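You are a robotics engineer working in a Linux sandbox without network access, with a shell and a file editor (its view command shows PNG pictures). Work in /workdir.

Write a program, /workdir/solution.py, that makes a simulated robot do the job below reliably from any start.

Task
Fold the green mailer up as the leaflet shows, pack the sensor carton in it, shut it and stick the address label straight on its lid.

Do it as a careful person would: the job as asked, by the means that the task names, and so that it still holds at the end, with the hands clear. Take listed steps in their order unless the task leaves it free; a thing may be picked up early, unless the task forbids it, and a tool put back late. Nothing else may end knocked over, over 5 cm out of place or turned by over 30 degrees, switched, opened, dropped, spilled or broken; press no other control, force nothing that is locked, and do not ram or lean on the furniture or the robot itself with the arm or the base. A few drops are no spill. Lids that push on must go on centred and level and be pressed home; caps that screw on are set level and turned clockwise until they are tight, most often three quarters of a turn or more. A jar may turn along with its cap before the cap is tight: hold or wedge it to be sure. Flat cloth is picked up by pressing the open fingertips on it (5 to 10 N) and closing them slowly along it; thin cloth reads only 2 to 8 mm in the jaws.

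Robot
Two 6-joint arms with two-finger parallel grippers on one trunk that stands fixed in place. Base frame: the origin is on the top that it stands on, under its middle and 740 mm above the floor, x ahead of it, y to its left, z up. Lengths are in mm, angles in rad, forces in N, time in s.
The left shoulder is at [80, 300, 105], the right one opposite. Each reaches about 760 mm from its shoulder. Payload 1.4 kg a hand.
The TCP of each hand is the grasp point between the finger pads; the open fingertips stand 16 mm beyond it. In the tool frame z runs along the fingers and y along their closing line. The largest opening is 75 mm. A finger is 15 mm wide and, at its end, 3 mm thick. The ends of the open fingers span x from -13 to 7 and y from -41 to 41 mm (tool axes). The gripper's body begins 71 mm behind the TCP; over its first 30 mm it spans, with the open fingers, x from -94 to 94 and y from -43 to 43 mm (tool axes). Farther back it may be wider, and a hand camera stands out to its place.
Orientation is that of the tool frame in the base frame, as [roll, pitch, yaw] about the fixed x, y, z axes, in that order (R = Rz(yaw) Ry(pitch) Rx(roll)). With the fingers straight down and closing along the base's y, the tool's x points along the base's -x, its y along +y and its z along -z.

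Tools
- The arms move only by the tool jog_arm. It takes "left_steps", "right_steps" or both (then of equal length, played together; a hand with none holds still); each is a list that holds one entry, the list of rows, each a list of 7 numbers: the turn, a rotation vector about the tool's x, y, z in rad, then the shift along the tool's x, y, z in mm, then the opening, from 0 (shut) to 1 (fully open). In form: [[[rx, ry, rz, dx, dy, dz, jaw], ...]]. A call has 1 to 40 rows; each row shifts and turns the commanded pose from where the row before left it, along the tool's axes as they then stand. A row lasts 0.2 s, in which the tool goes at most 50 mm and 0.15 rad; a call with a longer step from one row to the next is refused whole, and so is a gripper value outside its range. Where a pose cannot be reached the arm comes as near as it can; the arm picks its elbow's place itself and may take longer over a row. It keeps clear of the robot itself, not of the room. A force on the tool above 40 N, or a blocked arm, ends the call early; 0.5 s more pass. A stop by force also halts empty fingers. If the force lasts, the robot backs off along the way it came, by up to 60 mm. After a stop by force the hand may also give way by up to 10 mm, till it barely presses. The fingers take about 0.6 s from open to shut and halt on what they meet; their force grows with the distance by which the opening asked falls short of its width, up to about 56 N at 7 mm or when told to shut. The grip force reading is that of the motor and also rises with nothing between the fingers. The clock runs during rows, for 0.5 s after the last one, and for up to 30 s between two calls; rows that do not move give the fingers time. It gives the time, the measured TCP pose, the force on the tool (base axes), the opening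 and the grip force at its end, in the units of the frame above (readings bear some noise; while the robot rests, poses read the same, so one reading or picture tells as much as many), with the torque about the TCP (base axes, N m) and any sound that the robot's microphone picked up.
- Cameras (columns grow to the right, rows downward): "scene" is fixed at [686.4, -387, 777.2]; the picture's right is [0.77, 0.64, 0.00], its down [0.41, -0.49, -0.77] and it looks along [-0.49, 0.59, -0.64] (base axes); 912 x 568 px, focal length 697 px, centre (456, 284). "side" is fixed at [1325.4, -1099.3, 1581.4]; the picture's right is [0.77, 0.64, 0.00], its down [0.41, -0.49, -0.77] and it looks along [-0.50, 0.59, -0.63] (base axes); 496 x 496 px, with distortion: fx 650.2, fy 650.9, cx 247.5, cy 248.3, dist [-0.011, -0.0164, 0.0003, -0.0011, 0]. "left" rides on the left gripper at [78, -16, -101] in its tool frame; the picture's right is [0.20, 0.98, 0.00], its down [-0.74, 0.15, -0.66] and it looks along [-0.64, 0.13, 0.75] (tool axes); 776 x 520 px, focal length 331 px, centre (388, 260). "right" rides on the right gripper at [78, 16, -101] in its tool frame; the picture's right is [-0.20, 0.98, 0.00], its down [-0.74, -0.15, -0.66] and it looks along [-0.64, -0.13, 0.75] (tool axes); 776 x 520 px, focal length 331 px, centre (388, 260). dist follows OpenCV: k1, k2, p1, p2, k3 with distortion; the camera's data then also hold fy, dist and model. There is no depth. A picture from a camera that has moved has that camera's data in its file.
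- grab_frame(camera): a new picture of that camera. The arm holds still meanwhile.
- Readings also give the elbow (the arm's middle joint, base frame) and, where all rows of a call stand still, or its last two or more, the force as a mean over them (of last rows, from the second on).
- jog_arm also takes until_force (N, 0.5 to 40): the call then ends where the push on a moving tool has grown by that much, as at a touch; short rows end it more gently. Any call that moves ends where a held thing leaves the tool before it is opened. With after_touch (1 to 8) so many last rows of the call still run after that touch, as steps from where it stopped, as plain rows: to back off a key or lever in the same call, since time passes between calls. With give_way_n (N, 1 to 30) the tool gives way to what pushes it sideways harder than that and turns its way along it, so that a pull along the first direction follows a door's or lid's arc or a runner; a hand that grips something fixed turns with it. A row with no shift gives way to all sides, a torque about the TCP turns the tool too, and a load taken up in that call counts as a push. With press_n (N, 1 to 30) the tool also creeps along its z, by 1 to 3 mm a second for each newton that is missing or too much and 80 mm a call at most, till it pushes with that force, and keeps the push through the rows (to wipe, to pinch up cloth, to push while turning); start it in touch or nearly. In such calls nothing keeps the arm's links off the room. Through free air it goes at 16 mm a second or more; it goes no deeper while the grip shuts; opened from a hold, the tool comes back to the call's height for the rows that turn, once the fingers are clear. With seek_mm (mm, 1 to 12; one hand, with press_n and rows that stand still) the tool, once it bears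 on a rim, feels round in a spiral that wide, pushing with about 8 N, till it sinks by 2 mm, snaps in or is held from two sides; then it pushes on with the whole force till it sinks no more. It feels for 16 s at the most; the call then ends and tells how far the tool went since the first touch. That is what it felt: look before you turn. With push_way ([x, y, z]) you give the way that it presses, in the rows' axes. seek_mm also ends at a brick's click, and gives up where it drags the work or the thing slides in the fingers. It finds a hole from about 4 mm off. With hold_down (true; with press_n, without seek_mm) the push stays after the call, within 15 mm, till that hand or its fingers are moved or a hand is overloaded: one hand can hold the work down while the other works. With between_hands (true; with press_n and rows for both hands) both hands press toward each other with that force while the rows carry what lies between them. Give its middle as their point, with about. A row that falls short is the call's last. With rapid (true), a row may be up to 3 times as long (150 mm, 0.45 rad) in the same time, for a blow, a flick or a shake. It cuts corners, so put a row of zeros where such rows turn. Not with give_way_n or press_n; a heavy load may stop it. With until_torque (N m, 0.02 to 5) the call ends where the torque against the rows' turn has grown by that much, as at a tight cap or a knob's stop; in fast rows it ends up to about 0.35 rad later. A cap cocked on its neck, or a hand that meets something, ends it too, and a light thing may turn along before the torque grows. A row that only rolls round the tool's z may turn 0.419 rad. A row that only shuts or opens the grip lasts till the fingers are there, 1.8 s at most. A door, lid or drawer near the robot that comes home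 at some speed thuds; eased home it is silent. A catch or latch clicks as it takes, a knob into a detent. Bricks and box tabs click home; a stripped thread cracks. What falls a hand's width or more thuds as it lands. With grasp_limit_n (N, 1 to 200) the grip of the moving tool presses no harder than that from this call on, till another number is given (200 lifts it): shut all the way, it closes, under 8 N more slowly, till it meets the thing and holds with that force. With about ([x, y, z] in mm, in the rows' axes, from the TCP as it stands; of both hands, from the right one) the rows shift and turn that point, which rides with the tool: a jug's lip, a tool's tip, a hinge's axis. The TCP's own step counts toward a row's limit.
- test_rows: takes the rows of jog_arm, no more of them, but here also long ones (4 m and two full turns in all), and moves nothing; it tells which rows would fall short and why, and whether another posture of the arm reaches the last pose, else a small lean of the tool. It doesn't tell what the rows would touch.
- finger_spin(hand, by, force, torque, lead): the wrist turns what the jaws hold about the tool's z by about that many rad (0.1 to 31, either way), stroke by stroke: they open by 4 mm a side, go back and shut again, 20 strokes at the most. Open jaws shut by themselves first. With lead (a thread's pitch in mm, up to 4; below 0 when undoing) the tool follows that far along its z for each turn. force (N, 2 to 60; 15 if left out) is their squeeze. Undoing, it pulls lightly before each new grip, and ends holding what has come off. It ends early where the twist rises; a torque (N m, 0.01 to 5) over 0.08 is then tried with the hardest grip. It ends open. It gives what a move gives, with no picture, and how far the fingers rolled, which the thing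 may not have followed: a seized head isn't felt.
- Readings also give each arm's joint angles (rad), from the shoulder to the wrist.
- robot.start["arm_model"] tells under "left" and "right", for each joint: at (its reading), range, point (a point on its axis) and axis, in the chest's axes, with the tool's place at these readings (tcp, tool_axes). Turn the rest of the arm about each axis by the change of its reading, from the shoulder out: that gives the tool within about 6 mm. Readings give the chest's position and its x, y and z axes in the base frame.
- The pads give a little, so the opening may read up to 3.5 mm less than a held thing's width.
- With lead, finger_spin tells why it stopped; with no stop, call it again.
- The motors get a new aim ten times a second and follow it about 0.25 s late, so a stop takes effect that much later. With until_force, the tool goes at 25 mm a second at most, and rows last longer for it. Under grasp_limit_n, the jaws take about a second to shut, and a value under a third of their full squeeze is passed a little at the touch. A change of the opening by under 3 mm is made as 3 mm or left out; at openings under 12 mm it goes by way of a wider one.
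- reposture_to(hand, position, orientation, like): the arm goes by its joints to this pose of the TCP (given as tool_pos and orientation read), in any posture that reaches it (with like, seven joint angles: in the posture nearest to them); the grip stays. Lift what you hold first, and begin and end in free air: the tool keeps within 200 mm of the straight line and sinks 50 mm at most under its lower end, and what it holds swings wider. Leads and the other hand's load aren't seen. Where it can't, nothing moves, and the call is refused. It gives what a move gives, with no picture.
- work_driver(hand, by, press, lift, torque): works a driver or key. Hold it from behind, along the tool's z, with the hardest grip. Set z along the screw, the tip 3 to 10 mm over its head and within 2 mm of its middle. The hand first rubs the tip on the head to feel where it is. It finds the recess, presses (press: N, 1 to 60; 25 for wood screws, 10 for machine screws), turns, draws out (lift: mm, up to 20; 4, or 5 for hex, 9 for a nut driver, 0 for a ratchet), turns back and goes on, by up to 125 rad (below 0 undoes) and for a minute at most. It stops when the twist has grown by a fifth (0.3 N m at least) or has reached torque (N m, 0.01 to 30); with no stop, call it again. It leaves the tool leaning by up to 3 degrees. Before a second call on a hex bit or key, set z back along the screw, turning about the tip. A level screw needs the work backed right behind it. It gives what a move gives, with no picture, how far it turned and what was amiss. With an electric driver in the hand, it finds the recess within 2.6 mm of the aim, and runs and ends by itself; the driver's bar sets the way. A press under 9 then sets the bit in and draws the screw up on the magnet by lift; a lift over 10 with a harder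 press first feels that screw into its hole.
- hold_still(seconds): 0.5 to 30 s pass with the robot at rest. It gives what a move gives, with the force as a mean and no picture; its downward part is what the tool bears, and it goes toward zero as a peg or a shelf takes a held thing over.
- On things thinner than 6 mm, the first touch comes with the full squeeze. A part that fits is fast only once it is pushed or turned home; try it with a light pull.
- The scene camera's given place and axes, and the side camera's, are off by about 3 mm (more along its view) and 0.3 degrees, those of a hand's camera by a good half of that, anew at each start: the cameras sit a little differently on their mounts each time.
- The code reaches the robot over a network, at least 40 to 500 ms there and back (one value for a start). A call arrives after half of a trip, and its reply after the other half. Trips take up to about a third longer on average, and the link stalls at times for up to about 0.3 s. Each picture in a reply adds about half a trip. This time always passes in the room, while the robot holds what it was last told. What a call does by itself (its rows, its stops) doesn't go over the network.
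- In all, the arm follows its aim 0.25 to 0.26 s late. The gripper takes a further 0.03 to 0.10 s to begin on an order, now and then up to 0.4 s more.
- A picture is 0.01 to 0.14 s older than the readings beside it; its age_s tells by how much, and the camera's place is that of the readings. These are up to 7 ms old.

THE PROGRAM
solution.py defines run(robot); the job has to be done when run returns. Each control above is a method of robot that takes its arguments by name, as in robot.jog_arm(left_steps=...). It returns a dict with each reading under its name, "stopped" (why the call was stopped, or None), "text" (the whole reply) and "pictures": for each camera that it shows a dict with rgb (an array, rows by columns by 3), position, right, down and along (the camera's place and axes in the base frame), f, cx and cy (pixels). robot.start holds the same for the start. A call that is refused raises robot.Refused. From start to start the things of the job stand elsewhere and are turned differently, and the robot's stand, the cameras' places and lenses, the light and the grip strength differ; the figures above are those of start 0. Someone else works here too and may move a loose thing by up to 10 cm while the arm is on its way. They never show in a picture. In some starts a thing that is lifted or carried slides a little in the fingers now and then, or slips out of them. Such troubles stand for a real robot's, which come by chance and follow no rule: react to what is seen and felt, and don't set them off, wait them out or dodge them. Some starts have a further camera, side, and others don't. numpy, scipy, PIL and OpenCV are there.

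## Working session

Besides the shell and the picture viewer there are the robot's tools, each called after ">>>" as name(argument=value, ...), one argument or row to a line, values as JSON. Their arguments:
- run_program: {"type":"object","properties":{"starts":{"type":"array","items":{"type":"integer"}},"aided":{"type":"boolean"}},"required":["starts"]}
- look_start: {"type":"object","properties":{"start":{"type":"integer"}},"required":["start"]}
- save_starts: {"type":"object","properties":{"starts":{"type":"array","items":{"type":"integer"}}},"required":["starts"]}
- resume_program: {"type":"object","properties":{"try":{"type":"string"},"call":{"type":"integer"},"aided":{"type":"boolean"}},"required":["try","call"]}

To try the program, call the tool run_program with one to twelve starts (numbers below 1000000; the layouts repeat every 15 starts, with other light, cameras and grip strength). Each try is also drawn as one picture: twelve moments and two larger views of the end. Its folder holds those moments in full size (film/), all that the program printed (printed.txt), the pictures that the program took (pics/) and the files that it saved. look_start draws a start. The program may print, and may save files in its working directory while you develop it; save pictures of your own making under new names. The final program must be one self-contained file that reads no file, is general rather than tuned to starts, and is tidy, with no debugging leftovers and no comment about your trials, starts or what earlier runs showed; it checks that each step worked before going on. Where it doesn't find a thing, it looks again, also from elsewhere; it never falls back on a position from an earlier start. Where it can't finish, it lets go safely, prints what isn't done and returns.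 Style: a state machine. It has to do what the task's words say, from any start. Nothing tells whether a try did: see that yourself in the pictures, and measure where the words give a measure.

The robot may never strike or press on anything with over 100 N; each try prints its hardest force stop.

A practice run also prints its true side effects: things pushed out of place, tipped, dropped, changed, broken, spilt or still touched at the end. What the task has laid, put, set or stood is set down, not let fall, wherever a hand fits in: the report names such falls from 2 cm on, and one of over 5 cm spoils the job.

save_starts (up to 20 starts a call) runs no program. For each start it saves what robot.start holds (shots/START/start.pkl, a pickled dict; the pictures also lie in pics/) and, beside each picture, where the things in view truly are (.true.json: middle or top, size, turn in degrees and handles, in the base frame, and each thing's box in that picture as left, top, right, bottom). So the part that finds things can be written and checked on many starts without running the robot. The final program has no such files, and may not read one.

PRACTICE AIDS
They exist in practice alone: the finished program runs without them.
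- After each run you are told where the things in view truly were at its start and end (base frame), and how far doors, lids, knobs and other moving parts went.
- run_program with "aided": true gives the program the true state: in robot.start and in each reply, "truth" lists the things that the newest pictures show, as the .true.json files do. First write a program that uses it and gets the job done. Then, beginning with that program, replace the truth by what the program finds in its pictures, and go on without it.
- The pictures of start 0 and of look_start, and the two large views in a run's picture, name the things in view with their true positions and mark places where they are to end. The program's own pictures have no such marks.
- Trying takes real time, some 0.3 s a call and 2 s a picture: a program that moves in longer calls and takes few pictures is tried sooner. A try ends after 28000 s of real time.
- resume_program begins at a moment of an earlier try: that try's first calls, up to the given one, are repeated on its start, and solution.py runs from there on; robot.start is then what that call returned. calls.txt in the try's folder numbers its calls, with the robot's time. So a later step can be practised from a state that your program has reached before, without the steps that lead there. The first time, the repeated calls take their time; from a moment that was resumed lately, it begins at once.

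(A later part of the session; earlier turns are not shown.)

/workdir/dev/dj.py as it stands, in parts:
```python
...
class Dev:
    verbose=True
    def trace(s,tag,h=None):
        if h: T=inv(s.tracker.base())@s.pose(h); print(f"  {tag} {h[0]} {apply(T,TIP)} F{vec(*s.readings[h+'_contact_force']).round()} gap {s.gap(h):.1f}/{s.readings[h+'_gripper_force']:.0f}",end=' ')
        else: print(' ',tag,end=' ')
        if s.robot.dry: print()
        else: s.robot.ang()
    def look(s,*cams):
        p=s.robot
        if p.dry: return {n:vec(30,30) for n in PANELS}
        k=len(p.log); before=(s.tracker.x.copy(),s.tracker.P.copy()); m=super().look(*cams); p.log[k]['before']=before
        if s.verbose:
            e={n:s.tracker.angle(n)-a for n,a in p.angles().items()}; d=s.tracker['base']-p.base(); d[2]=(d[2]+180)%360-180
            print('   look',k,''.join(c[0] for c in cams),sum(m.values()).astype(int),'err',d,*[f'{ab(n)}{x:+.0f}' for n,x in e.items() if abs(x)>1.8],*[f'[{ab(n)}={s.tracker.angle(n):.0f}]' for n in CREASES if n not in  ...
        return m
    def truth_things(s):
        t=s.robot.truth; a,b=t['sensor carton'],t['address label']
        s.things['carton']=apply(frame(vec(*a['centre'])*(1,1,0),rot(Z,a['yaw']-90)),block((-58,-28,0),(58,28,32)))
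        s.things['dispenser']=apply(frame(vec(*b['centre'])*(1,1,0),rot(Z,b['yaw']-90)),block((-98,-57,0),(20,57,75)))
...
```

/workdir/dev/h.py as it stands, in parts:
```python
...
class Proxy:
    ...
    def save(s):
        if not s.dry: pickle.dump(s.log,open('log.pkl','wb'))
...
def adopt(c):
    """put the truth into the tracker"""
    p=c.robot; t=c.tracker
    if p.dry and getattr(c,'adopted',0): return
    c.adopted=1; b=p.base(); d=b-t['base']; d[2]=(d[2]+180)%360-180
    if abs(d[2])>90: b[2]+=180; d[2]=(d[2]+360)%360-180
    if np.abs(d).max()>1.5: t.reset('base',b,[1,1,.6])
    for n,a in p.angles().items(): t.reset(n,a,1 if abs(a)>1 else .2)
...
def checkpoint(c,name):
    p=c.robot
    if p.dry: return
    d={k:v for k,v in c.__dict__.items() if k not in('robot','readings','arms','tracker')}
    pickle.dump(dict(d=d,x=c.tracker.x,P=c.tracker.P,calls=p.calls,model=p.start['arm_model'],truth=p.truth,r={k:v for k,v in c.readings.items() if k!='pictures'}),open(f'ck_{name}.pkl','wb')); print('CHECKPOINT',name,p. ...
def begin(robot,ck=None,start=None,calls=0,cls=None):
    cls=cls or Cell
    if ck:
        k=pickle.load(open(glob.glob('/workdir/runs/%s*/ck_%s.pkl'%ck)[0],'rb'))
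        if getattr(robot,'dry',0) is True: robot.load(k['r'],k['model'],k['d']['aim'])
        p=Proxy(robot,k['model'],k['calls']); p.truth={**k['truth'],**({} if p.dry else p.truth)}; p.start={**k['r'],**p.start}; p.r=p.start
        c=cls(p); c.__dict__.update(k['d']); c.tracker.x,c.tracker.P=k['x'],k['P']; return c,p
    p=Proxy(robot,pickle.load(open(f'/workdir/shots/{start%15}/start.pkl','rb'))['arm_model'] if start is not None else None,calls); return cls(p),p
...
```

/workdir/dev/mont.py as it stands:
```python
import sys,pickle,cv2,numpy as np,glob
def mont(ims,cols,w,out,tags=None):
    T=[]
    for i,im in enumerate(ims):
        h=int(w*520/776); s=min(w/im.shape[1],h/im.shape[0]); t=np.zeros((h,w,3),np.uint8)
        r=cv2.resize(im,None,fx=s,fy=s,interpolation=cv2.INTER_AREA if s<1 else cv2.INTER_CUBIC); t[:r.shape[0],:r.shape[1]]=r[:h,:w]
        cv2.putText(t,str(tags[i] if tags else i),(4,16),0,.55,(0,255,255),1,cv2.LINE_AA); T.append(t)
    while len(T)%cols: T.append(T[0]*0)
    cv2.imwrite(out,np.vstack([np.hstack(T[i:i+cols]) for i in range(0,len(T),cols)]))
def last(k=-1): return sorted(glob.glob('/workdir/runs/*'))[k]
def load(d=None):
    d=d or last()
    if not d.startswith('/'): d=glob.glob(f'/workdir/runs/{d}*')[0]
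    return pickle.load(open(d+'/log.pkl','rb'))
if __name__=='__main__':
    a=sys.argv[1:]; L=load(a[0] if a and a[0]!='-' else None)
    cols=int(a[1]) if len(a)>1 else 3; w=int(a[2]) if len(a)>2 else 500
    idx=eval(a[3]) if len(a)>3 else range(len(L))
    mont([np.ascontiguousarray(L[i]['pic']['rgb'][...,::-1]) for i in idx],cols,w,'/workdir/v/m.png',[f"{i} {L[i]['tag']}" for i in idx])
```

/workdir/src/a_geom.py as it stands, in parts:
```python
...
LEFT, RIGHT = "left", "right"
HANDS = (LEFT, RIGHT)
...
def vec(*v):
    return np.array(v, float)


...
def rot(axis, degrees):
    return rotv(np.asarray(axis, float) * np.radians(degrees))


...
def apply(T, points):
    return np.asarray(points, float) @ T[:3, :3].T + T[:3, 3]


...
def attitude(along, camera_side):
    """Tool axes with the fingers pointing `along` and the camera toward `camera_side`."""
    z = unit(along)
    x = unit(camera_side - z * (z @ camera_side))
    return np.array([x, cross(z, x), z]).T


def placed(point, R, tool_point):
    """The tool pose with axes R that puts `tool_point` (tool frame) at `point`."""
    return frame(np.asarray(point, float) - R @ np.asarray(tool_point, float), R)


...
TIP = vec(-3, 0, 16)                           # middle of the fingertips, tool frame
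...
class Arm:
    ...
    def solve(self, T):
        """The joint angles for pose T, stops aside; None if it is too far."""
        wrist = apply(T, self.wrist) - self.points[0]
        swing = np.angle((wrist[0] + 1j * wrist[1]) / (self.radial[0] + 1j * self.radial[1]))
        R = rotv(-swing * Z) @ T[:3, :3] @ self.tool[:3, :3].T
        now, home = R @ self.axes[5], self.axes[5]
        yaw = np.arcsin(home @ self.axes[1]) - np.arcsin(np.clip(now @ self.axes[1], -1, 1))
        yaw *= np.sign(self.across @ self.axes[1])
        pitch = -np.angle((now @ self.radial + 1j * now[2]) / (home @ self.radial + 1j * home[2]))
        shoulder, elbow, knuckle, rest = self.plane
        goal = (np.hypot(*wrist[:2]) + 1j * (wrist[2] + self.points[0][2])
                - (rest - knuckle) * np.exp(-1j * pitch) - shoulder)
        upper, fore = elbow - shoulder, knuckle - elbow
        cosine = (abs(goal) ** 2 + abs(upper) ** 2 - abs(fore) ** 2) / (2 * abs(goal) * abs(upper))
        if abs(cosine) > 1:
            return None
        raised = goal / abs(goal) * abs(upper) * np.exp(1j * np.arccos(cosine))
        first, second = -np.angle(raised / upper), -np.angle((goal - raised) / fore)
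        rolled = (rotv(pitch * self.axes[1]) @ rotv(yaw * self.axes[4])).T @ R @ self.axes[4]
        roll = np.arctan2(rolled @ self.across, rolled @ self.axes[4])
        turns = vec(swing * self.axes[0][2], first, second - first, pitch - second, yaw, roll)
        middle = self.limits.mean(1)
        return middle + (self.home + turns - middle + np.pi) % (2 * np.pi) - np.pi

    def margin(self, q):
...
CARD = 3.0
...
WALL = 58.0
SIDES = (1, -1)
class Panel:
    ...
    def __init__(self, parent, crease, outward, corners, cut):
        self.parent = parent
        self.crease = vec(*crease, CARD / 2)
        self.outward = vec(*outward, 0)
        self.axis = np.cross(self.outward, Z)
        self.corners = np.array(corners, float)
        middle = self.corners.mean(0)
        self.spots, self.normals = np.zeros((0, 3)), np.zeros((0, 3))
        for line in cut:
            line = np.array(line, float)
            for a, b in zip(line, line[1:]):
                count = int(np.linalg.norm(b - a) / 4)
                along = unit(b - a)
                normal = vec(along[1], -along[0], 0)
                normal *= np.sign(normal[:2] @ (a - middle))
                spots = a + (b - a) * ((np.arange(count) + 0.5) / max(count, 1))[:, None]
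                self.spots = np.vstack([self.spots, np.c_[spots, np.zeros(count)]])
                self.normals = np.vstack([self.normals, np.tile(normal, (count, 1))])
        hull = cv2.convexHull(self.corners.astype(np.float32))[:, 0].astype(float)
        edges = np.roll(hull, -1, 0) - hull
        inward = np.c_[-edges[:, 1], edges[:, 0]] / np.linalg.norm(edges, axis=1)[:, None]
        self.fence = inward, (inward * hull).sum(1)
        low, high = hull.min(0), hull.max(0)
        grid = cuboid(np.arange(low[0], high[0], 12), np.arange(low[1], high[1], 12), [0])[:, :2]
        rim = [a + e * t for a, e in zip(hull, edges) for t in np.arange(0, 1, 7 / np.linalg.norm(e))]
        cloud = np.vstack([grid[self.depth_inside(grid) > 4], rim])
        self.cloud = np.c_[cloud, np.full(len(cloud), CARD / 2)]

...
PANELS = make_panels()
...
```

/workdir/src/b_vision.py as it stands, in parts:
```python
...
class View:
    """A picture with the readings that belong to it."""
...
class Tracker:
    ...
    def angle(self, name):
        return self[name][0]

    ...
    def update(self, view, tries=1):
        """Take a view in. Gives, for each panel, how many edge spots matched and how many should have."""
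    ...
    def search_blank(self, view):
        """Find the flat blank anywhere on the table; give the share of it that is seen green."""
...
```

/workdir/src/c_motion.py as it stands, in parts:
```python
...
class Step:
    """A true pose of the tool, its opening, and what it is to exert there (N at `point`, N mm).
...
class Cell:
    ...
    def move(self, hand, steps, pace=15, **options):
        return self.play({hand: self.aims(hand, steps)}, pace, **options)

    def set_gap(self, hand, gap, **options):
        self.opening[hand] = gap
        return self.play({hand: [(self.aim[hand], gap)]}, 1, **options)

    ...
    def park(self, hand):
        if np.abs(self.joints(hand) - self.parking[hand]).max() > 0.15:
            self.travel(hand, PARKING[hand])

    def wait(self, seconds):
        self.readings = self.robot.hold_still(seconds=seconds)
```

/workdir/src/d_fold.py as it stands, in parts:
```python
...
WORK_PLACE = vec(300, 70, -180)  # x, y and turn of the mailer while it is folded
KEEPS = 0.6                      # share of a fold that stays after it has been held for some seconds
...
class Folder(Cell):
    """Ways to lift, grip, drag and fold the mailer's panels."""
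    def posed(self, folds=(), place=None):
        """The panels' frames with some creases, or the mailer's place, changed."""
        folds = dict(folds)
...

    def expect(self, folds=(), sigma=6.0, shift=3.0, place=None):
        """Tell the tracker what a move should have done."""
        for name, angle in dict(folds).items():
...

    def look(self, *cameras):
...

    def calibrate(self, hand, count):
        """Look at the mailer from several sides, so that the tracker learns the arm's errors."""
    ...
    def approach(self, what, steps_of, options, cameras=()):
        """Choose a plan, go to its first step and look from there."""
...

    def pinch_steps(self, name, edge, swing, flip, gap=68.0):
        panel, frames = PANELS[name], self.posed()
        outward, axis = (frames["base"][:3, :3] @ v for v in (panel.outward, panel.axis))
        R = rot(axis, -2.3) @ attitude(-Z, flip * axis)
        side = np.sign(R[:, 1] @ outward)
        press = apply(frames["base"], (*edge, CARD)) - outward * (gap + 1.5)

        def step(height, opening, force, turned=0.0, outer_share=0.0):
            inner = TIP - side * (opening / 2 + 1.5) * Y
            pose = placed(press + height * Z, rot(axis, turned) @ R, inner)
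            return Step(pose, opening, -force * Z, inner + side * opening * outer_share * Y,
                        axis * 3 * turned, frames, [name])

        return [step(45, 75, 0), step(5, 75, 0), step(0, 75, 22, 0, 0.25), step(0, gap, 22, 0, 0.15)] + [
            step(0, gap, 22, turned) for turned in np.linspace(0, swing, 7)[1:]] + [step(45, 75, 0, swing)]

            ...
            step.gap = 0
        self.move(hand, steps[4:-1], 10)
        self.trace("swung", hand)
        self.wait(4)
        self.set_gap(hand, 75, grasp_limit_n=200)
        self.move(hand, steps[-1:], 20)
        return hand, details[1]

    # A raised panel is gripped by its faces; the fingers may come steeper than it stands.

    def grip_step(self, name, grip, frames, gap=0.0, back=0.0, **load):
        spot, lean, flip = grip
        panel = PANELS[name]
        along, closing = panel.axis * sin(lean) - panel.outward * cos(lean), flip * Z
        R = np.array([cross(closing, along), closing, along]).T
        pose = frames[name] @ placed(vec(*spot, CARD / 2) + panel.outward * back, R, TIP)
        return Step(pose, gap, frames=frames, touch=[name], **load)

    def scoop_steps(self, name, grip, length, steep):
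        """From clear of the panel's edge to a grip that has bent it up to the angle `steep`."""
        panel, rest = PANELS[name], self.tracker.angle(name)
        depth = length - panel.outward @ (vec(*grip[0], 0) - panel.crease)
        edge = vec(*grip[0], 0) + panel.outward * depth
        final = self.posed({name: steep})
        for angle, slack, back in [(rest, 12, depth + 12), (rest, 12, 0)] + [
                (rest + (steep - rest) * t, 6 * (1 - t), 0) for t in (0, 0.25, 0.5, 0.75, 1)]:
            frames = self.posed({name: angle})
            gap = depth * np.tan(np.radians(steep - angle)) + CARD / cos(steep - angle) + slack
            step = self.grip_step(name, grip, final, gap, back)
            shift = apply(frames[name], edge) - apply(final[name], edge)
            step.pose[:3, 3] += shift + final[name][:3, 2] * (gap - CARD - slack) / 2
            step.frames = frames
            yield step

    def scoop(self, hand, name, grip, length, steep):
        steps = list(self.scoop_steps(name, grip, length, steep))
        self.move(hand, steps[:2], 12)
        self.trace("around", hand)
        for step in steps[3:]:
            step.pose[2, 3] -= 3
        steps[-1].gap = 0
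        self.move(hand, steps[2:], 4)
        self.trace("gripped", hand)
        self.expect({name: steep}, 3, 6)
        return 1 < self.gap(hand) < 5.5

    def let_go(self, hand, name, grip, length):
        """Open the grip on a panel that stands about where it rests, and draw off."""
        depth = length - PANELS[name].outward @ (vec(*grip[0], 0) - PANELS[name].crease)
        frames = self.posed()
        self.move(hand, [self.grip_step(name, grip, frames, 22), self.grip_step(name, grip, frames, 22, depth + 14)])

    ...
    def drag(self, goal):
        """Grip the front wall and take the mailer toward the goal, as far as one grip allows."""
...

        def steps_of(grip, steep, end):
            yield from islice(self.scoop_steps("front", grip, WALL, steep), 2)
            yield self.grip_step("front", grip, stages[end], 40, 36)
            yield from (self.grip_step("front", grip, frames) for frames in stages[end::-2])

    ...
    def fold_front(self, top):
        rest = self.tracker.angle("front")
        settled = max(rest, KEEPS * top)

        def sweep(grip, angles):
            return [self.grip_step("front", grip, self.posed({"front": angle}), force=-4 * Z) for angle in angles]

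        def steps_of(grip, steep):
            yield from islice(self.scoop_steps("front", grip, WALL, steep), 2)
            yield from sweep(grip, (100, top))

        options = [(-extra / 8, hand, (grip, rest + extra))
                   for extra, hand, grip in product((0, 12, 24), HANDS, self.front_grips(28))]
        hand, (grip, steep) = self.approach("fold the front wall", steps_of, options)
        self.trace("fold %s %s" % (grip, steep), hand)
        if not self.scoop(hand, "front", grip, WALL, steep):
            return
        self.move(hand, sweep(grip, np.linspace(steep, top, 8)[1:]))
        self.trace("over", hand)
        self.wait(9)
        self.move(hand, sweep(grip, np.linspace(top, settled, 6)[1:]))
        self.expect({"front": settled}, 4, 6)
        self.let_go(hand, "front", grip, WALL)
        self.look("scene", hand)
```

View /workdir/runs/021_start8/film.png

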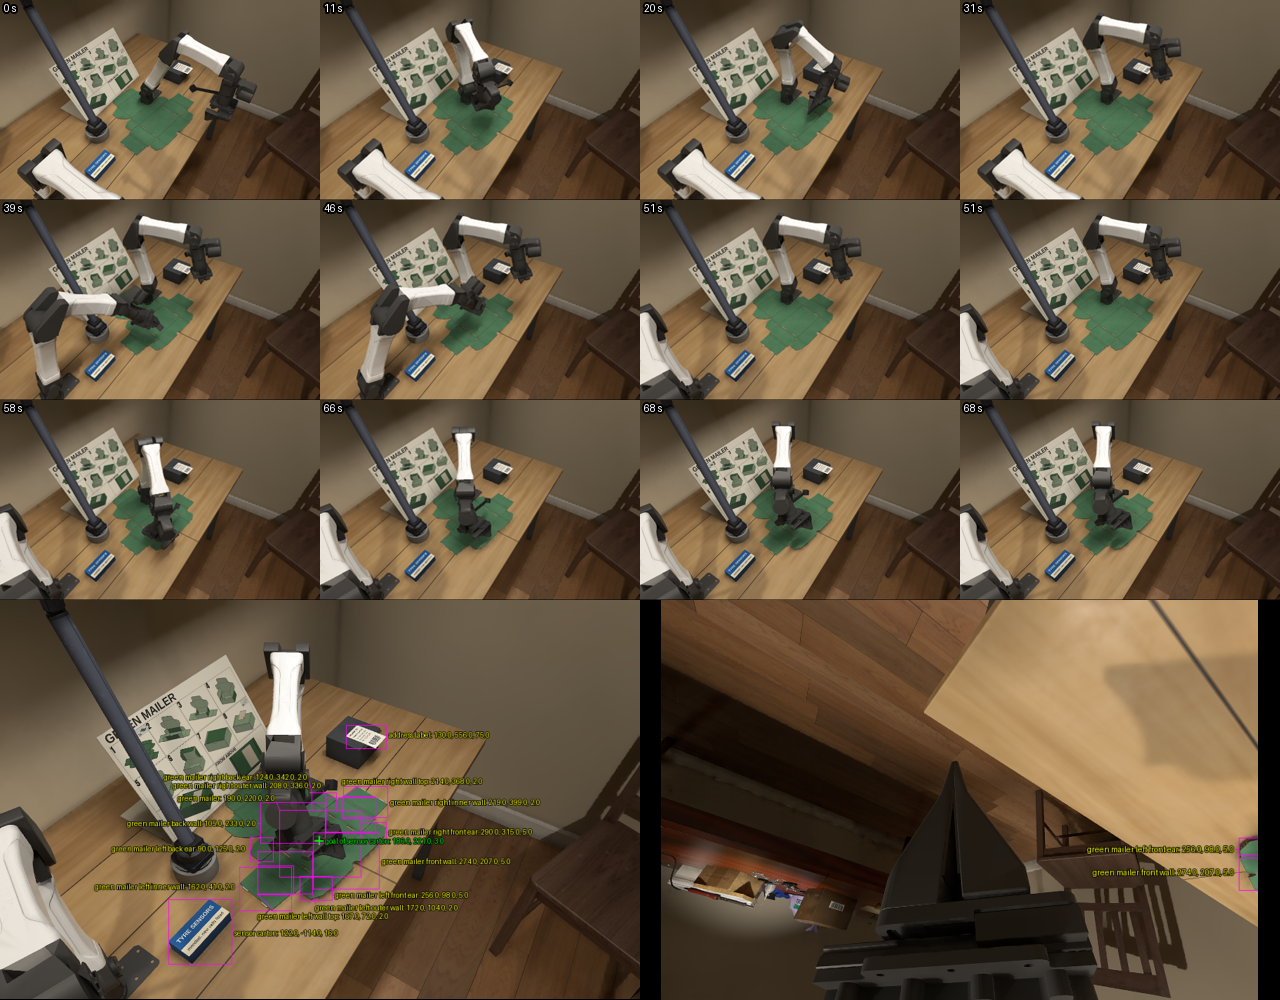

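```bash
cd /workdir; for r in runs/00[2-9]* runs/01[0-3]*; do echo == $r; head -14 $r/printed.txt | cut -c1-170; done 2>/dev/null | head -150
```

```text
== runs/002_start0
['Refused', 'start']
still 1.7 [396.2, 296.4, 117.0] [-3.137, -0.016, 3.14] [-0.2, -0.1, -0.2] 0.0 None []
t: 1.7
left_tool_pos: [396.2, 296.4, 117.0]
left_orientation: [-3.137, -0.016, 3.14]
left_contact_force: [-0.2, -0.1, -0.2]
left_mean force: [0.06, 0.05, -0.12]
left_ft_torque: [0.04, 0.01, -0.03]
left_finger_gap: 0.0
left_gripper_force: 43.3
left_joint angles: [0.007, 0.438, 0.0, 1.323, 1.396, 1.566, 0.005]
left_elbow: [192.2, 299.1, 344.0]
right_tool_pos: [395.8, -296.8, 122.4]
== runs/003_start12
0 t=1.1 l p=[361.8 261.2 140.3] cmd-p=[-1.8 -1.2 -0.3] dR=[0.2 0.2 0.1] F=[ 1.3 -0.4  1. ] gap=75.0
1 t=2.3 l p=[300.9 217.5 148.7] cmd-p=[-0.9  2.5  1.3] dR=[ 0.3 -0.   0.1] F=[ 1.4 -0.1  0.5] gap=75.0
2 t=4.1 l p=[250.9 200.4 150.4] cmd-p=[-0.9 -0.4 -0.4] dR=[-0.  -0.1 -0.5] F=[ 0.9 -0.7  0.5] gap=75.0
3 t=7.0 l p=[221.4 258.7 150.8] cmd-p=[-1.4  1.3 -0.8] dR=[-0.   0.3 -0.1] F=[-0.2 -0.2  0.2] gap=75.0
4 t=12.5 l p=[228.5 239.6 148.6] cmd-p=[1.5 0.4 1.4] dR=[-0.1 -0.   0.5] F=[-0.2  0.4  0. ] gap=75.0
UNREACH left [-0.3 -0.5  2.1  1.5  1.6  1.4] -0.01009657856466406
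5 t=14.4 l p=[202.9 297.3 148.5] cmd-p=[-2.9  2.7  1.5] dR=[-0.1  0.2  3.6] F=[ 0.6  1.1 -1. ] gap=75.0
UNREACH left [ 1.2 -0.7  2.2  1.7  1.6  2.6] -9
6 t=15.6 l p=[201.4 276.2 146.9] cmd-p=[  -1.4 -126.2    3.1] dR=[ -0.6   0.2 135.3] F=[ 0.3  1.4 -0.2] gap=75.0
7 t=23.7 l p=[145.  150.9  57.3] cmd-p=[185.   49.1   2.7] dR=[ -0.1   0.3 135. ] F=[ 0.2 -0.2  0.2] gap=75.0
8 t=25.9 l p=[159.6 202.3  58.1] cmd-p=[ 90.4 -52.3   1.9] dR=[-0.2  0.4 92.7] F=[ 0.7 -0.5  0.6] gap=75.0
9 t=33.5 l p=[289.2 268.   59.6] cmd-p=[-109.2   12.     0.4] dR=[-0.1  0.1 93.1] F=[-0.4  0.4  0.6] gap=75.0
UNREACH left [ 1.2 -0.6  2.5  1.2  1.6  2.6] -9
10 t=36.0 l p=[213.7 284.3  57.8] cmd-p=[ -13.7 -164.3    2.2] dR=[   0.4    0.  -142.2] F=[ 0.1 -0.8  0.6] gap=75.0
== runs/004_start7
 t=6.5 l p=[329.7  19.1  44.9] cmd-p=[ 0.3  0.9 -4.9] dR=[ 0.6 -0.1 -0. ] F=[-0.7  0.4  0.3] gap=75.1
 t=8.0 l p=[329.   19.1  42.9] cmd-p=[ 1.   0.9 -2.9] dR=[ 0.2 -0.1  0. ] F=[-0.5  0.5  0.4] gap=0.0
 t=11.4 l p=[325.4  27.6  39.7] cmd-p=[ 4.6 -7.6  0.3] dR=[  0.   -0.2 -20.9] F=[-0.8  0.1  0. ] gap=0.0
 t=12.9 l p=[325.6  27.1  40.3] cmd-p=[ 4.4 -7.1 -0.3] dR=[  0.2  -0.  -20.6] F=[0.8 0.4 0.2] gap=74.7
 t=15.3 l p=[317.7  45.6  39.3] cmd-p=[12.3 -5.6  0.7] dR=[ -0.4  -0.4 -20.7] F=[-0.3  0.3 -0.2] gap=0.0
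 t=27.3 l p=[161.6 266.1  26.6] cmd-p=[97.4 34.9 -0.6] dR=[  0.    0.2 -19.8] F=[1.1 0.1 0.1] gap=75.1
dn t=28.2 l p=[160.8 266.6  25. ] cmd-p=[98.2 34.4 -1. ] dR=[ -0.   -0.  -19.9] F=[0.5 0.2 0.6] gap=75.1
dn t=29.0 l p=[161.  266.7  23.3] cmd-p=[98.  34.3 -1.3] dR=[ -0.   -0.  -19.9] F=[-0.3  0.2 -0.4] gap=75.1
dn t=29.8 l p=[161.1 266.2  21.4] cmd-p=[97.9 34.8 -1.4] dR=[ -0.    0.1 -19.9] F=[ 0.2 -0.5  0.8] gap=75.1
dn t=30.7 l p=[161.  266.2  21.5] cmd-p=[98.  34.8 -3.5] dR=[ -0.    0.1 -19.9] F=[ 1.5 -0.6  0.3] gap=75.1
dn t=31.5 l p=[161.  266.2  21.4] cmd-p=[98.  34.8 -5.4] dR=[ -0.    0.1 -19.9] F=[-0.4 -0.2  0.3] gap=75.1
dn t=32.3 l p=[161.  266.2  21.4] cmd-p=[98.  34.8 -7.4] dR=[ -0.   -0.  -19.9] F=[-0.2 -0.3  1.4] gap=75.1
dn t=33.2 l p=[161.  266.2  21.4] cmd-p=[98.  34.8 -9.4] dR=[ -0.   -0.  -19.9] F=[ 0.5 -0.1  0.1] gap=75.1
dn t=34.0 l p=[161.  266.3  21.4] cmd-p=[ 98.   34.7 -11.4] dR=[ -0.   -0.  -19.9] F=[-0.3 -0.4  0.9] gap=75.1
== runs/005_start7
 t=3.7 l p=[261.1 301.2  28.1] cmd-p=[-2.1 -0.2 -2.1] dR=[ 0.1  0.2 -0.1] F=[0.8 0.  0.5] gap=75.1
dn t=4.6 l p=[259.7 301.7  25.7] cmd-p=[-0.7 -0.7 -1.7] dR=[ 0.1 -0.  -0.2] F=[0.3 0.  0.4] gap=75.1
dn t=5.4 l p=[260.1 301.5  23.8] cmd-p=[-1.1 -0.5 -1.8] dR=[ 0.1  0.1 -0.1] F=[-0.1  0.2  0.6] gap=75.1
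dn t=6.2 l p=[259.8 301.4  21.4] cmd-p=[-0.8 -0.4 -1.4] dR=[ 0.1 -0.  -0.1] F=[-0.2  0.  -0.2] gap=75.1
dn t=7.1 l p=[259.6 301.3  20. ] cmd-p=[-0.6 -0.3 -2. ] dR=[ 0.1  0.1 -0. ] F=[-0.3  0.8  0.7] gap=75.1
dn t=7.9 l p=[260.3 302.1  18.9] cmd-p=[-1.3 -1.1 -2.9] dR=[ 0.2  0.2 -0.2] F=[ 1.7 -1.   2.9] gap=75.1
dn t=8.8 l p=[260.3 301.7  18.6] cmd-p=[-1.3 -0.7 -4.6] dR=[ 0.2  0.2 -0.1] F=[ 0.  -0.3  4.4] gap=75.1
dn8 t=9.6 l p=[260.2 301.9  18. ] cmd-p=[ -1.2  -0.9 -12. ] dR=[ 0.2  0.2 -0.2] F=[-0.1 -2.6 12.7] gap=74.7
still t=10.4 l p=[260.1 301.7  18.1] cmd-p=[ -1.1  -0.7 -12.1] dR=[ 0.2  0.2 -0.1] F=[ 0.6 -1.1 11.6] gap=74.7
still t=11.2 l p=[260.1 301.7  18.1] cmd-p=[ -1.1  -0.7 -12.1] dR=[ 0.2  0.2 -0.1] F=[-0.1 -1.8 11.4] gap=74.7
up2 t=12.1 l p=[260.1 301.7  18.2] cmd-p=[ -1.1  -0.7 -10.2] dR=[ 0.2  0.2 -0.1] F=[ 0.9 -2.   9.2] gap=74.7
up2 t=12.9 l p=[260.1 301.8  18.4] cmd-p=[-1.1 -0.8 -8.4] dR=[ 0.1  0.2 -0.1] F=[ 0.7 -1.4  7.2] gap=74.7
up20 t=13.8 l p=[255.6 301.3  26.4] cmd-p=[ 3.4 -0.3  3.6] dR=[ 0.1 -0.8  0. ] F=[ 0.5  0.6 -0.9] gap=75.1
dn40 t=15.2 l p=[260.6 302.1  16.2] cmd-p=[ -5.   -0.8 -29.8] dR=[-0.6  1.3 -0.3] F=[ 0.6 -2.5 24.6] gap=74.7
== runs/006_start10
corr left 182 0.26478270441293716 [-1.   1.2  0.1] [ 1.6 -0.8 -1.4]
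hold t=6.5 l p=[299.9 246.   20.2] cmd-p=[ -1.7  -1.  -13.1] dR=[ 0.6  0.1 -0.8] F=[-0.5  2.4 12. ] gap=0.0
UNREACH right [ 0.8  1.3  0.1  1.9  1.2 -0.4] -9
Traceback (most recent call last):
  File "solution.py", line 3, in run
    def run(robot): exp.run(robot)
                    ~~~~~~~^^^^^^^
  File "/workdir/dev/exp.py", line 13, in run
    b.jgo(R,tip(W(125,-50,60),RR),jaw=0); CR=corr(b,R,B)
    ~~~~~^^^^^^^^^^^^^^^^^^^^^^^^^^^^^^^
== runs/007_start8
corr right 168 0.2533760741353035 [-8.2  3.  -1.2] [ 0.4 -1.1 -1.2]
hold t=5.6 r p=[155.4 143.2  21. ] cmd-p=[  0.4  -6.9 -16.5] dR=[-2.3  0.2 -0.4] F=[-0.9  0.2  3.4] gap=0.0
corr left 110 0.23970477283000946 [ 2.  -6.6 -0.9] [ 0.4 -0.8 -1.9]
 t=8.1 l p=[328.6 253.6  28.6] cmd-p=[-0.1  1.8 -3. ] dR=[ 0.   0.5 -0. ] F=[-0.2  0.   0.3] gap=0.0
table t=9.4 l p=[328.3 253.8  17. ] cmd-p=[ 0.2  1.6 -4.4] dR=[ 0.1  0.5 -0.1] F=[ 0.8 -0.9  3.8] gap=0.0
u118 t=10.4 l p=[327.8 254.1  17. ] cmd-p=[-6.2  2.4 -4.4] dR=[ 0.3  1.8 -0.1] F=[ 2.8 -1.7  5.9] gap=0.0
  | base [193.0, 226.0, 2.0] 82.0 0
u114 t=11.3 l p=[327.6 253.9  16.9] cmd-p=[-10.    3.2  -4.3] dR=[ 0.4  2.7 -0. ] F=[ 2.5 -0.8  4. ] gap=0.0
  | base [193.0, 226.0, 2.0] 82.0 0
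u110 t=12.1 l p=[327.2 254.   16.8] cmd-p=[-13.5   3.7  -4.2] dR=[ 0.6  3.7 -0.1] F=[ 4.6 -1.2  5.5] gap=0.0
  | base [193.0, 226.0, 2.0] 82.0 0
u106 t=12.9 l p=[326.9 253.9  16.7] cmd-p=[-17.2   4.5  -4.1] dR=[ 0.8  4.5 -0. ] F=[ 4.4 -1.5  5.1] gap=0.0
  | base [193.0, 226.0, 2.0] 82.0 0
a0 t=13.9 l p=[326.9 253.9  16.9] cmd-p=[-17.7   4.6  -1.3] dR=[ 0.8  4.5 -0. ] F=[ 4.  -0.2  3.3] gap=0.0
== runs/008_start10
== runs/008_start14
== runs/009_start8
corr right 156 0.24 [-7.1  3.3 -1.7] [ 0.1 -1.  -1. ]
hold t=27.5 r p=[152.9 135.8  20. ] cmd-p=[ -3.4 -23.6 -30.9] dR=[-6.6  1.4 -0.3] F=[ 0.2 -0.4  9.2] gap=0.0
  | base [192.0, 220.0, 2.0] 81.0 0
corr left 127 0.24 [ 2.2  1.8 -0.4] [ 0.4 -1.  -2.7]
 t=29.9 l p=[323.9 247.9  25.8] cmd-p=[-1.1  0.1 -2.6] dR=[ 0.1  0.4 -0.5] F=[ 0.5 -0.4  0.6] gap=0.0
table t=30.9 l p=[323.1 247.7  17.2] cmd-p=[-0.3  0.3 -4. ] dR=[ 0.1  0.3 -0.5] F=[ 0.3 -0.4  2.8] gap=0.0
f2 t=32.4 l p=[316.9 248.3  17.4] cmd-p=[-10.    2.1   1.4] dR=[0.4 2.3 0.1] F=[2.3 0.5 1.8] gap=0.0
  | base [192.0, 220.0, 2.0] 81.0 0
f4 t=33.5 l p=[301.1 251.5  23.7] cmd-p=[-6.8  1.  -0.5] dR=[ 0.   1.5 -0.1] F=[ 1.1  0.5 -0.2] gap=0.0
  | base [191.0, 220.0, 2.0] 81.0 0
f6 t=34.7 l p=[284.7 254.4  28.3] cmd-p=[-2.5  0.2 -0. ] dR=[ 0.1  0.6 -0.1] F=[-0.6  0.2 -0.1] gap=0.0
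  | base [191.0, 220.0, 2.0] 81.0 0
z0 t=36.7 l p=[262.5 257.8  41.3] cmd-p=[-1.4  0.6  0.7] dR=[-0.   0.5  0.2] F=[-1.2  0.4 -0.4] gap=0.0
  | base [191.0, 220.0, 2.0] 81.0 0
== runs/010_start8
corr right 157 0.24 [-8.2  3.8 -1.8] [ 0.3 -1.1 -1.2]
hold t=7.6 r p=[154.4 135.1  20.1] cmd-p=[ -3.7 -23.3 -30.8] dR=[-6.7  1.5 -0.2] F=[-0.2  0.2  9.3] gap=0.0
  | base [192.0, 219.0, 2.0] 81.0 0
corr left 163 0.33 [-0.5  2.2  0.6] [-0.3 -0.1 -3.2]
above [121.8  50.5   9.6] [ 0.3 -0.1  0.9]   | base [192.0, 219.0, 2.0] 81.0 0
table [121.   50.4   0.2] [-1.  -0.1  2.9]   | base [192.0, 219.0, 2.0] 81.0 0
f1 [120.1  50.5   0. ] [0.7 1.2 2. ]   | base [192.0, 219.0, 2.0] 81.0 0
f2 [116.   50.1  -0.1] [1.2 0.4 2.3]   | base [192.0, 219.0, 2.0] 81.0 0
f3 [114.7  50.5  -0.1] [ 1.3 -0.6  2.9]   | base [192.0, 219.0, 2.0] 81.0 0
f4 [111.9  50.3  -0.1] [3.2 1.3 0.5]   | base [192.0, 219.0, 2.0] 81.0 0
z0 [110.4  51.5   0. ] [1.9 0.9 0.1]   | base [191.0, 220.0, 2.0] 82.0 0
z1 [109.6  52.8   0.3] [ 2.9  1.  -0.3]   | base [190.0, 220.0, 2.0] 82.0 0
z2 [109.5  52.9   0.2] [ 3.3 -0.4 -1.1]   | base [190.0, 220.0, 2.0] 82.0 0
z4 [109.1  53.1   2. ] [ 3.3  0.1 -2.3]  FW=2 | base [190.0, 220.0, 2.0] 82.0 0
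== runs/011_start8
corr left 101 0.23 [3.  5.2 0.5] [ 0.   0.4 -2.6]
above [45.9 39.2 11.6] [121.1  39.5   8.8] [0.2 0.  0.2] 75.2 0.2   | base [192.0, 220.0, 2.0] 81.0 0
down [44.1 43.5  2.9] [118.8  43.2  -0.4] [-2.   1.   9.6] 74.8 0.0   | base [192.0, 220.0, 2.0] 81.0 0
shut [48.8 43.3  2.2] [115.5  43.   -0.3] [ 1.3  0.  10. ] 66.8 4.7   | base [193.0, 220.0, 2.0] 81.0 0
a0 [48.9 43.   2.6] [115.7  42.6   2.3] [1.3 0.2 9.4] 66.8 4.6  FW=2 | base [193.0, 220.0, 2.0] 81.0 0
a3 [48.9 43.4  2.4] [115.6  43.1   5.6] [1.1 0.2 9.9] 66.8 3.9  FW=6 | base [193.0, 220.0, 2.0] 81.0 0
a6 [48.6 42.9  2.7] [115.1  42.5   9.3] [ 2.7 -0.4  8.3] 66.8 3.2  FW=9 | base [193.0, 220.0, 2.0] 81.0 0
a10 [50.5 42.7  2.9] [106.1  42.2  12. ] [0.  1.7 7.8] 56.4 0.0   | base [194.0, 220.0, 2.0] 81.0 0
a15 [54.7 43.4  3.4] [91.3 43.1 11.8] [1.3 0.7 7.6] 37.6 0.1   | base [197.0, 219.0, 2.0] 81.0 0
a20 [64.9 41.9  3.7] [64.9 41.9  3.7] [1.3 0.  3.2] 0.0 40.1   | base [205.0, 218.0, 2.0] 80.0 0
a30 [61.7 42.5  3.9] [61.7 42.5  3.9] [2.  0.1 4.5] 0.0 40.6   | base [203.0, 218.0, 2.0] 80.0 0
a40 [55.9 42.2  2.9] [55.9 42.2  2.9] [ 1.2 -1.5  2.7] 0.0 39.9   | base [200.0, 218.0, 2.0] 80.0 0
open [50.3 43.2  2.3] [106.5  42.6  51. ] [ 2.1 -0.5  8.5] 74.4 0.0   | base [196.0, 220.0, 2.0] 81.0 0
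up [-1.6 39.4 23.4] [64.6 38.9 59.1] [-0.2 -0.2 -0.9] 75.2 0.1   | base [190.0, 220.0, 2.0] 81.0 0
== runs/012_start8
corr left 101 0.23 [3.  5.2 0.5] [ 0.   0.4 -2.6]
above [45.7 39.8 11.7] [120.9  39.8   8.7] [ 0.  -0.3  0.4] 75.2 0.2   | base [192.0, 220.0, 2.0] 81.0 0
down [43.2 43.5  3.1] [118.   43.1  -0.6] [-2.3  1.1 12. ] 74.8 0.0   | base [192.0, 220.0, 2.0] 81.0 0
shut [49.  43.4  2.3] [117.   43.1  -0.3] [ 0.1 -0.5 11.7] 68.0 2.0   | base [192.0, 220.0, 2.0] 81.0 0
down [49.  43.3  1.8] [116.9  42.8  -0.8] [-1.6  1.2 19.5] 68.0 2.2   | base [192.0, 220.0, 2.0] 81.0 0
shut [50.1 43.3  1.8] [115.2  42.8  -0.8] [-0.8  1.7 19. ] 65.2 6.0   | base [193.0, 220.0, 2.0] 81.0 0
a0 [51.6 43.6  1.7] [114.8  43.1   1.7] [ 1.6  2.  19.9] 63.2 10.7  FW=3 | base [193.0, 220.0, 2.0] 81.0 0
a3 [51.6 44.2  2. ] [114.8  43.8   4.6] [ 0.1  0.4 19.2] 63.2 10.5  FW=5 | base [193.0, 220.0, 2.0] 81.0 0
a6 [51.1 43.7  2.2] [114.   43.2   8.2] [ 1.9  0.6 20.8] 63.2 10.2  FW=9 | base [193.0, 220.0, 2.0] 81.0 0
a10 [51.  43.9  2.1] [112.9  43.6  12.4] [ 1.2  1.1 18.9] 62.8 8.1  FW=14 | base [193.0, 220.0, 2.0] 81.0 0
a15 [50.3 43.3  1.8] [110.8  42.8  17.1] [ 1.6  1.2 20.2] 62.4 7.3  FW=19 | base [193.0, 220.0, 2.0] 81.0 0
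a20 [50.5 43.7  0.8] [104.1  43.4  19.7] [ 0.2  0.1 18.4] 56.8 0.0  FW=5 | base [191.0, 221.0, 2.0] 81.0 0
```

```bash
cd /workdir; python3 - <<'E'
import re
s=open('src/d_fold.py').read()
a=s.index("    def pinch_steps("); b=s.index("    # A raised panel is gripped")
s=s[:a]+'''    def pinch_steps(self, name, across, swing, flip):
        panel, frames = PANELS[name], self.posed()
        outward, axis = (frames["base"][:3, :3] @ v for v in (panel.outward, panel.axis))
        R = rot(axis, -2.3) @ attitude(-Z, flip * axis)
        side = np.sign(R[:, 1] @ outward)
        edge = apply(frames[name], panel.crease + panel.outward * panel.length + panel.axis * across)
        crease = apply(frames["base"], panel.crease + panel.axis * across)
        span = min(68.0, (edge - crease) @ outward + 22)
        press = vec(*edge[:2], CARD) - outward * (span + 1.5)
        force = 20 if edge[2] < 7 else 16

        def step(height, gap, force, turned=0.0, outer_share=0.0):
            inner = TIP - side * (gap / 2 + 1.5) * Y
            pose = placed(press + height * Z, rot(axis, turned) @ R, inner)
            return Step(pose, gap, -force * Z, inner + side * gap * outer_share * Y, axis * 3 * turned, frames, [name])

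        shrink = (crease - press) @ outward / 3000 + edge[2] / 6000
        return [step(40 + edge[2], 75, 0), step(5, 75, 0), step(0, 75, force, 0, 0.25), step(0, span, force, 0, 0.15)] + [
            step(0, span - shrink * turned ** 1.7, force, turned) for turned in np.linspace(0, swing, 7)[1:]] + [
            step(45, 75, 0, swing)]

    def pinch_up(self, name, places, most):
        options = [(swing / 2, hand, (across, swing, flip))
                   for swing, hand, across, flip in product((most, most - 7, most - 14), HANDS, places, SIDES)]
        hand, details = self.approach("lift a panel", partial(self.pinch_steps, name), options)
        steps = self.pinch_steps(name, *details)
        for step in steps[3:-1]:
            step.gap = 0
        self.move(hand, steps[:2], 20)
        self.move(hand, steps[2:3], 6)
        self.trace("pressed %s" % (details,), hand)
        self.move(hand, steps[3:4] * 4, 20, grasp_limit_n=11)
        self.trace("pinched", hand)
        self.move(hand, steps[4:-1], 10, turn=0.045)
        self.trace("swung", hand)
        self.wait(4)
        self.set_gap(hand, 75, grasp_limit_n=200)
        self.move(hand, steps[-1:], 20)
        rest = self.tracker.angle(name)
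        self.expect({name: max(rest, KEEPS * (rest + 1.2 * details[1]) - 6)}, 8, 5)
        self.look("scene", hand)

'''+s[b:]
s=s.replace("def scoop_steps(self, name, grip, length, steep)","def scoop_steps(self, name, grip, steep)").replace("depth = length - panel.outward","depth = panel.length - panel.outward")
s=s.replace("def scoop(self, hand, name, grip, length, steep)","def scoop(self, hand, name, grip, steep)").replace("(name, grip, length, steep)","(name, grip, steep)").replace("grip, WALL, steep","grip, steep")
s=s.replace("def let_go(self, hand, name, grip, length)","def let_go(self, hand, name, grip)").replace("depth = length - PANELS","depth = PANELS[name].length - PANELS").replace('"front", grip, WALL)','"front", grip)')
open('src/d_fold.py','w').write(s)
s=open('src/a_geom.py').read()
s=s.replace("""        middle = self.corners.mean(0)
""","""        self.length = ((self.corners - crease) @ outward).max()
        self.stiffness = 0.031 * np.ptp(self.corners @ self.axis[:2])  # N mm / degree
        middle = self.corners.mean(0)
""")
open('src/a_geom.py','w').write(s)
s=open('dev/dj.py').read()
s=s.replace("""        return m
    def truth_things""","""            if s.cheat and (np.abs(d).max()>7 or max(map(abs,e.values()))>6): print('   ADOPT'); s.tracker.x,s.tracker.P=before; adopt(s); d_fold.Folder.look(s,*cams)
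        return m
    def truth_things""").replace("verbose=True","verbose=True; cheat=True")
open('dev/dj.py','w').write(s)
E
cat > dev/exp.py <<'E'
from dj import *
from d_fold import *
def run(robot):
    c,p=begin(robot,cls=J)
    try: go(c,p)
    finally: p.save()
def go(c,p):
    t=c.tracker; c.truth_things()
    v=View('scene',p.start['pictures']['scene'],p.start); t.search_blank(v); t.update(v,3)
    c.verbose=False; c.calibrate(LEFT,4); c.park(LEFT); c.calibrate(RIGHT,3); c.park(RIGHT); c.look('scene'); c.verbose=True; checkpoint(c,'cal')
    for i in range(4):
        if t.angle('front')>33: break
        c.pinch_up('front',(0,-55,55),32 if t.angle('front')<5 else 45); c.trace('lifted')
    checkpoint(c,'lift')
    for i in range(4):
        d=t['base']-WORK_PLACE
        if np.abs(d*(1,1,2)).max()<14: break
        c.drag(WORK_PLACE); c.trace('after drag')
    checkpoint(c,'drag')
    c.fold_front(142); c.trace('front'); checkpoint(c,'front')
E
cd dev; python3 dry.py s8 | tail -30
```

```text
  pressed (55, 32, -1) l [ 79.8 -60.6 -23.5] F[ 0. -0.  1.] gap 75.0/0 
  pinched l [ 79.2 -61.2 -22.7] F[ 0. -0.  1.] gap 2.4/0 
  swung l [ 31.7 -37.5 -17.8] F[ 0. -0.  1.] gap 2.4/0 
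  lifted 
  pressed (55, 31, -1) l [ 78.3 -59.5 -18.3] F[ 0. -0.  1.] gap 75.0/0 
  pinched l [ 77.2 -60.  -17.7] F[ 0. -0.  1.] gap 2.4/0 
  swung l [ 39.2 -42.  -10.7] F[ 0. -0.  1.] gap 2.4/0 
  lifted 
  pressed (55, 45, -1) l [ 74.9 -59.5 -18. ] F[ 0. -0.  1.] gap 75.0/0 
  pinched l [ 73.7 -60.  -17.4] F[ 0. -0.  1.] gap 2.4/0 
  swung l [ 29.5 -39.5 -13. ] F[ 0. -0.  1.] gap 2.4/0 
  lifted 
  drag ((92.5, -55), 10, 1) (np.float64(76.32260522622252), 13) of 13 l [ 94.2 -54.9  53.3] F[ 0. -0.  1.] gap 30.5/0 
  around l [ 86.2 -54.9  20.2] F[ 0. -0.  1.] gap 30.5/0 
  gripped l [ 65.  -54.9  33.5] F[ 0. -0.  1.] gap 2.4/0 
  dragged l [ 65.3 -90.2  37.5] F[ 0. -0.  1.] gap 2.4/0 
  after drag 
  fold ((86.5, 55), -30, 1) 48.400000000000006 l [103.   54.9  53.9] F[ 0. -0.  1.] gap 15.0/0 
  around l [76.4 54.9 23.9] F[ 0. -0.  1.] gap 15.0/0 
  gripped l [76.4 54.9 20.9] F[ 0. -0.  1.] gap 2.4/0 
  over l [26.7 51.5  3.5] F[ 0. -0.  1.] gap 2.4/0 
  front 
dry ok, robot s 118.2 cpu 8.6
```

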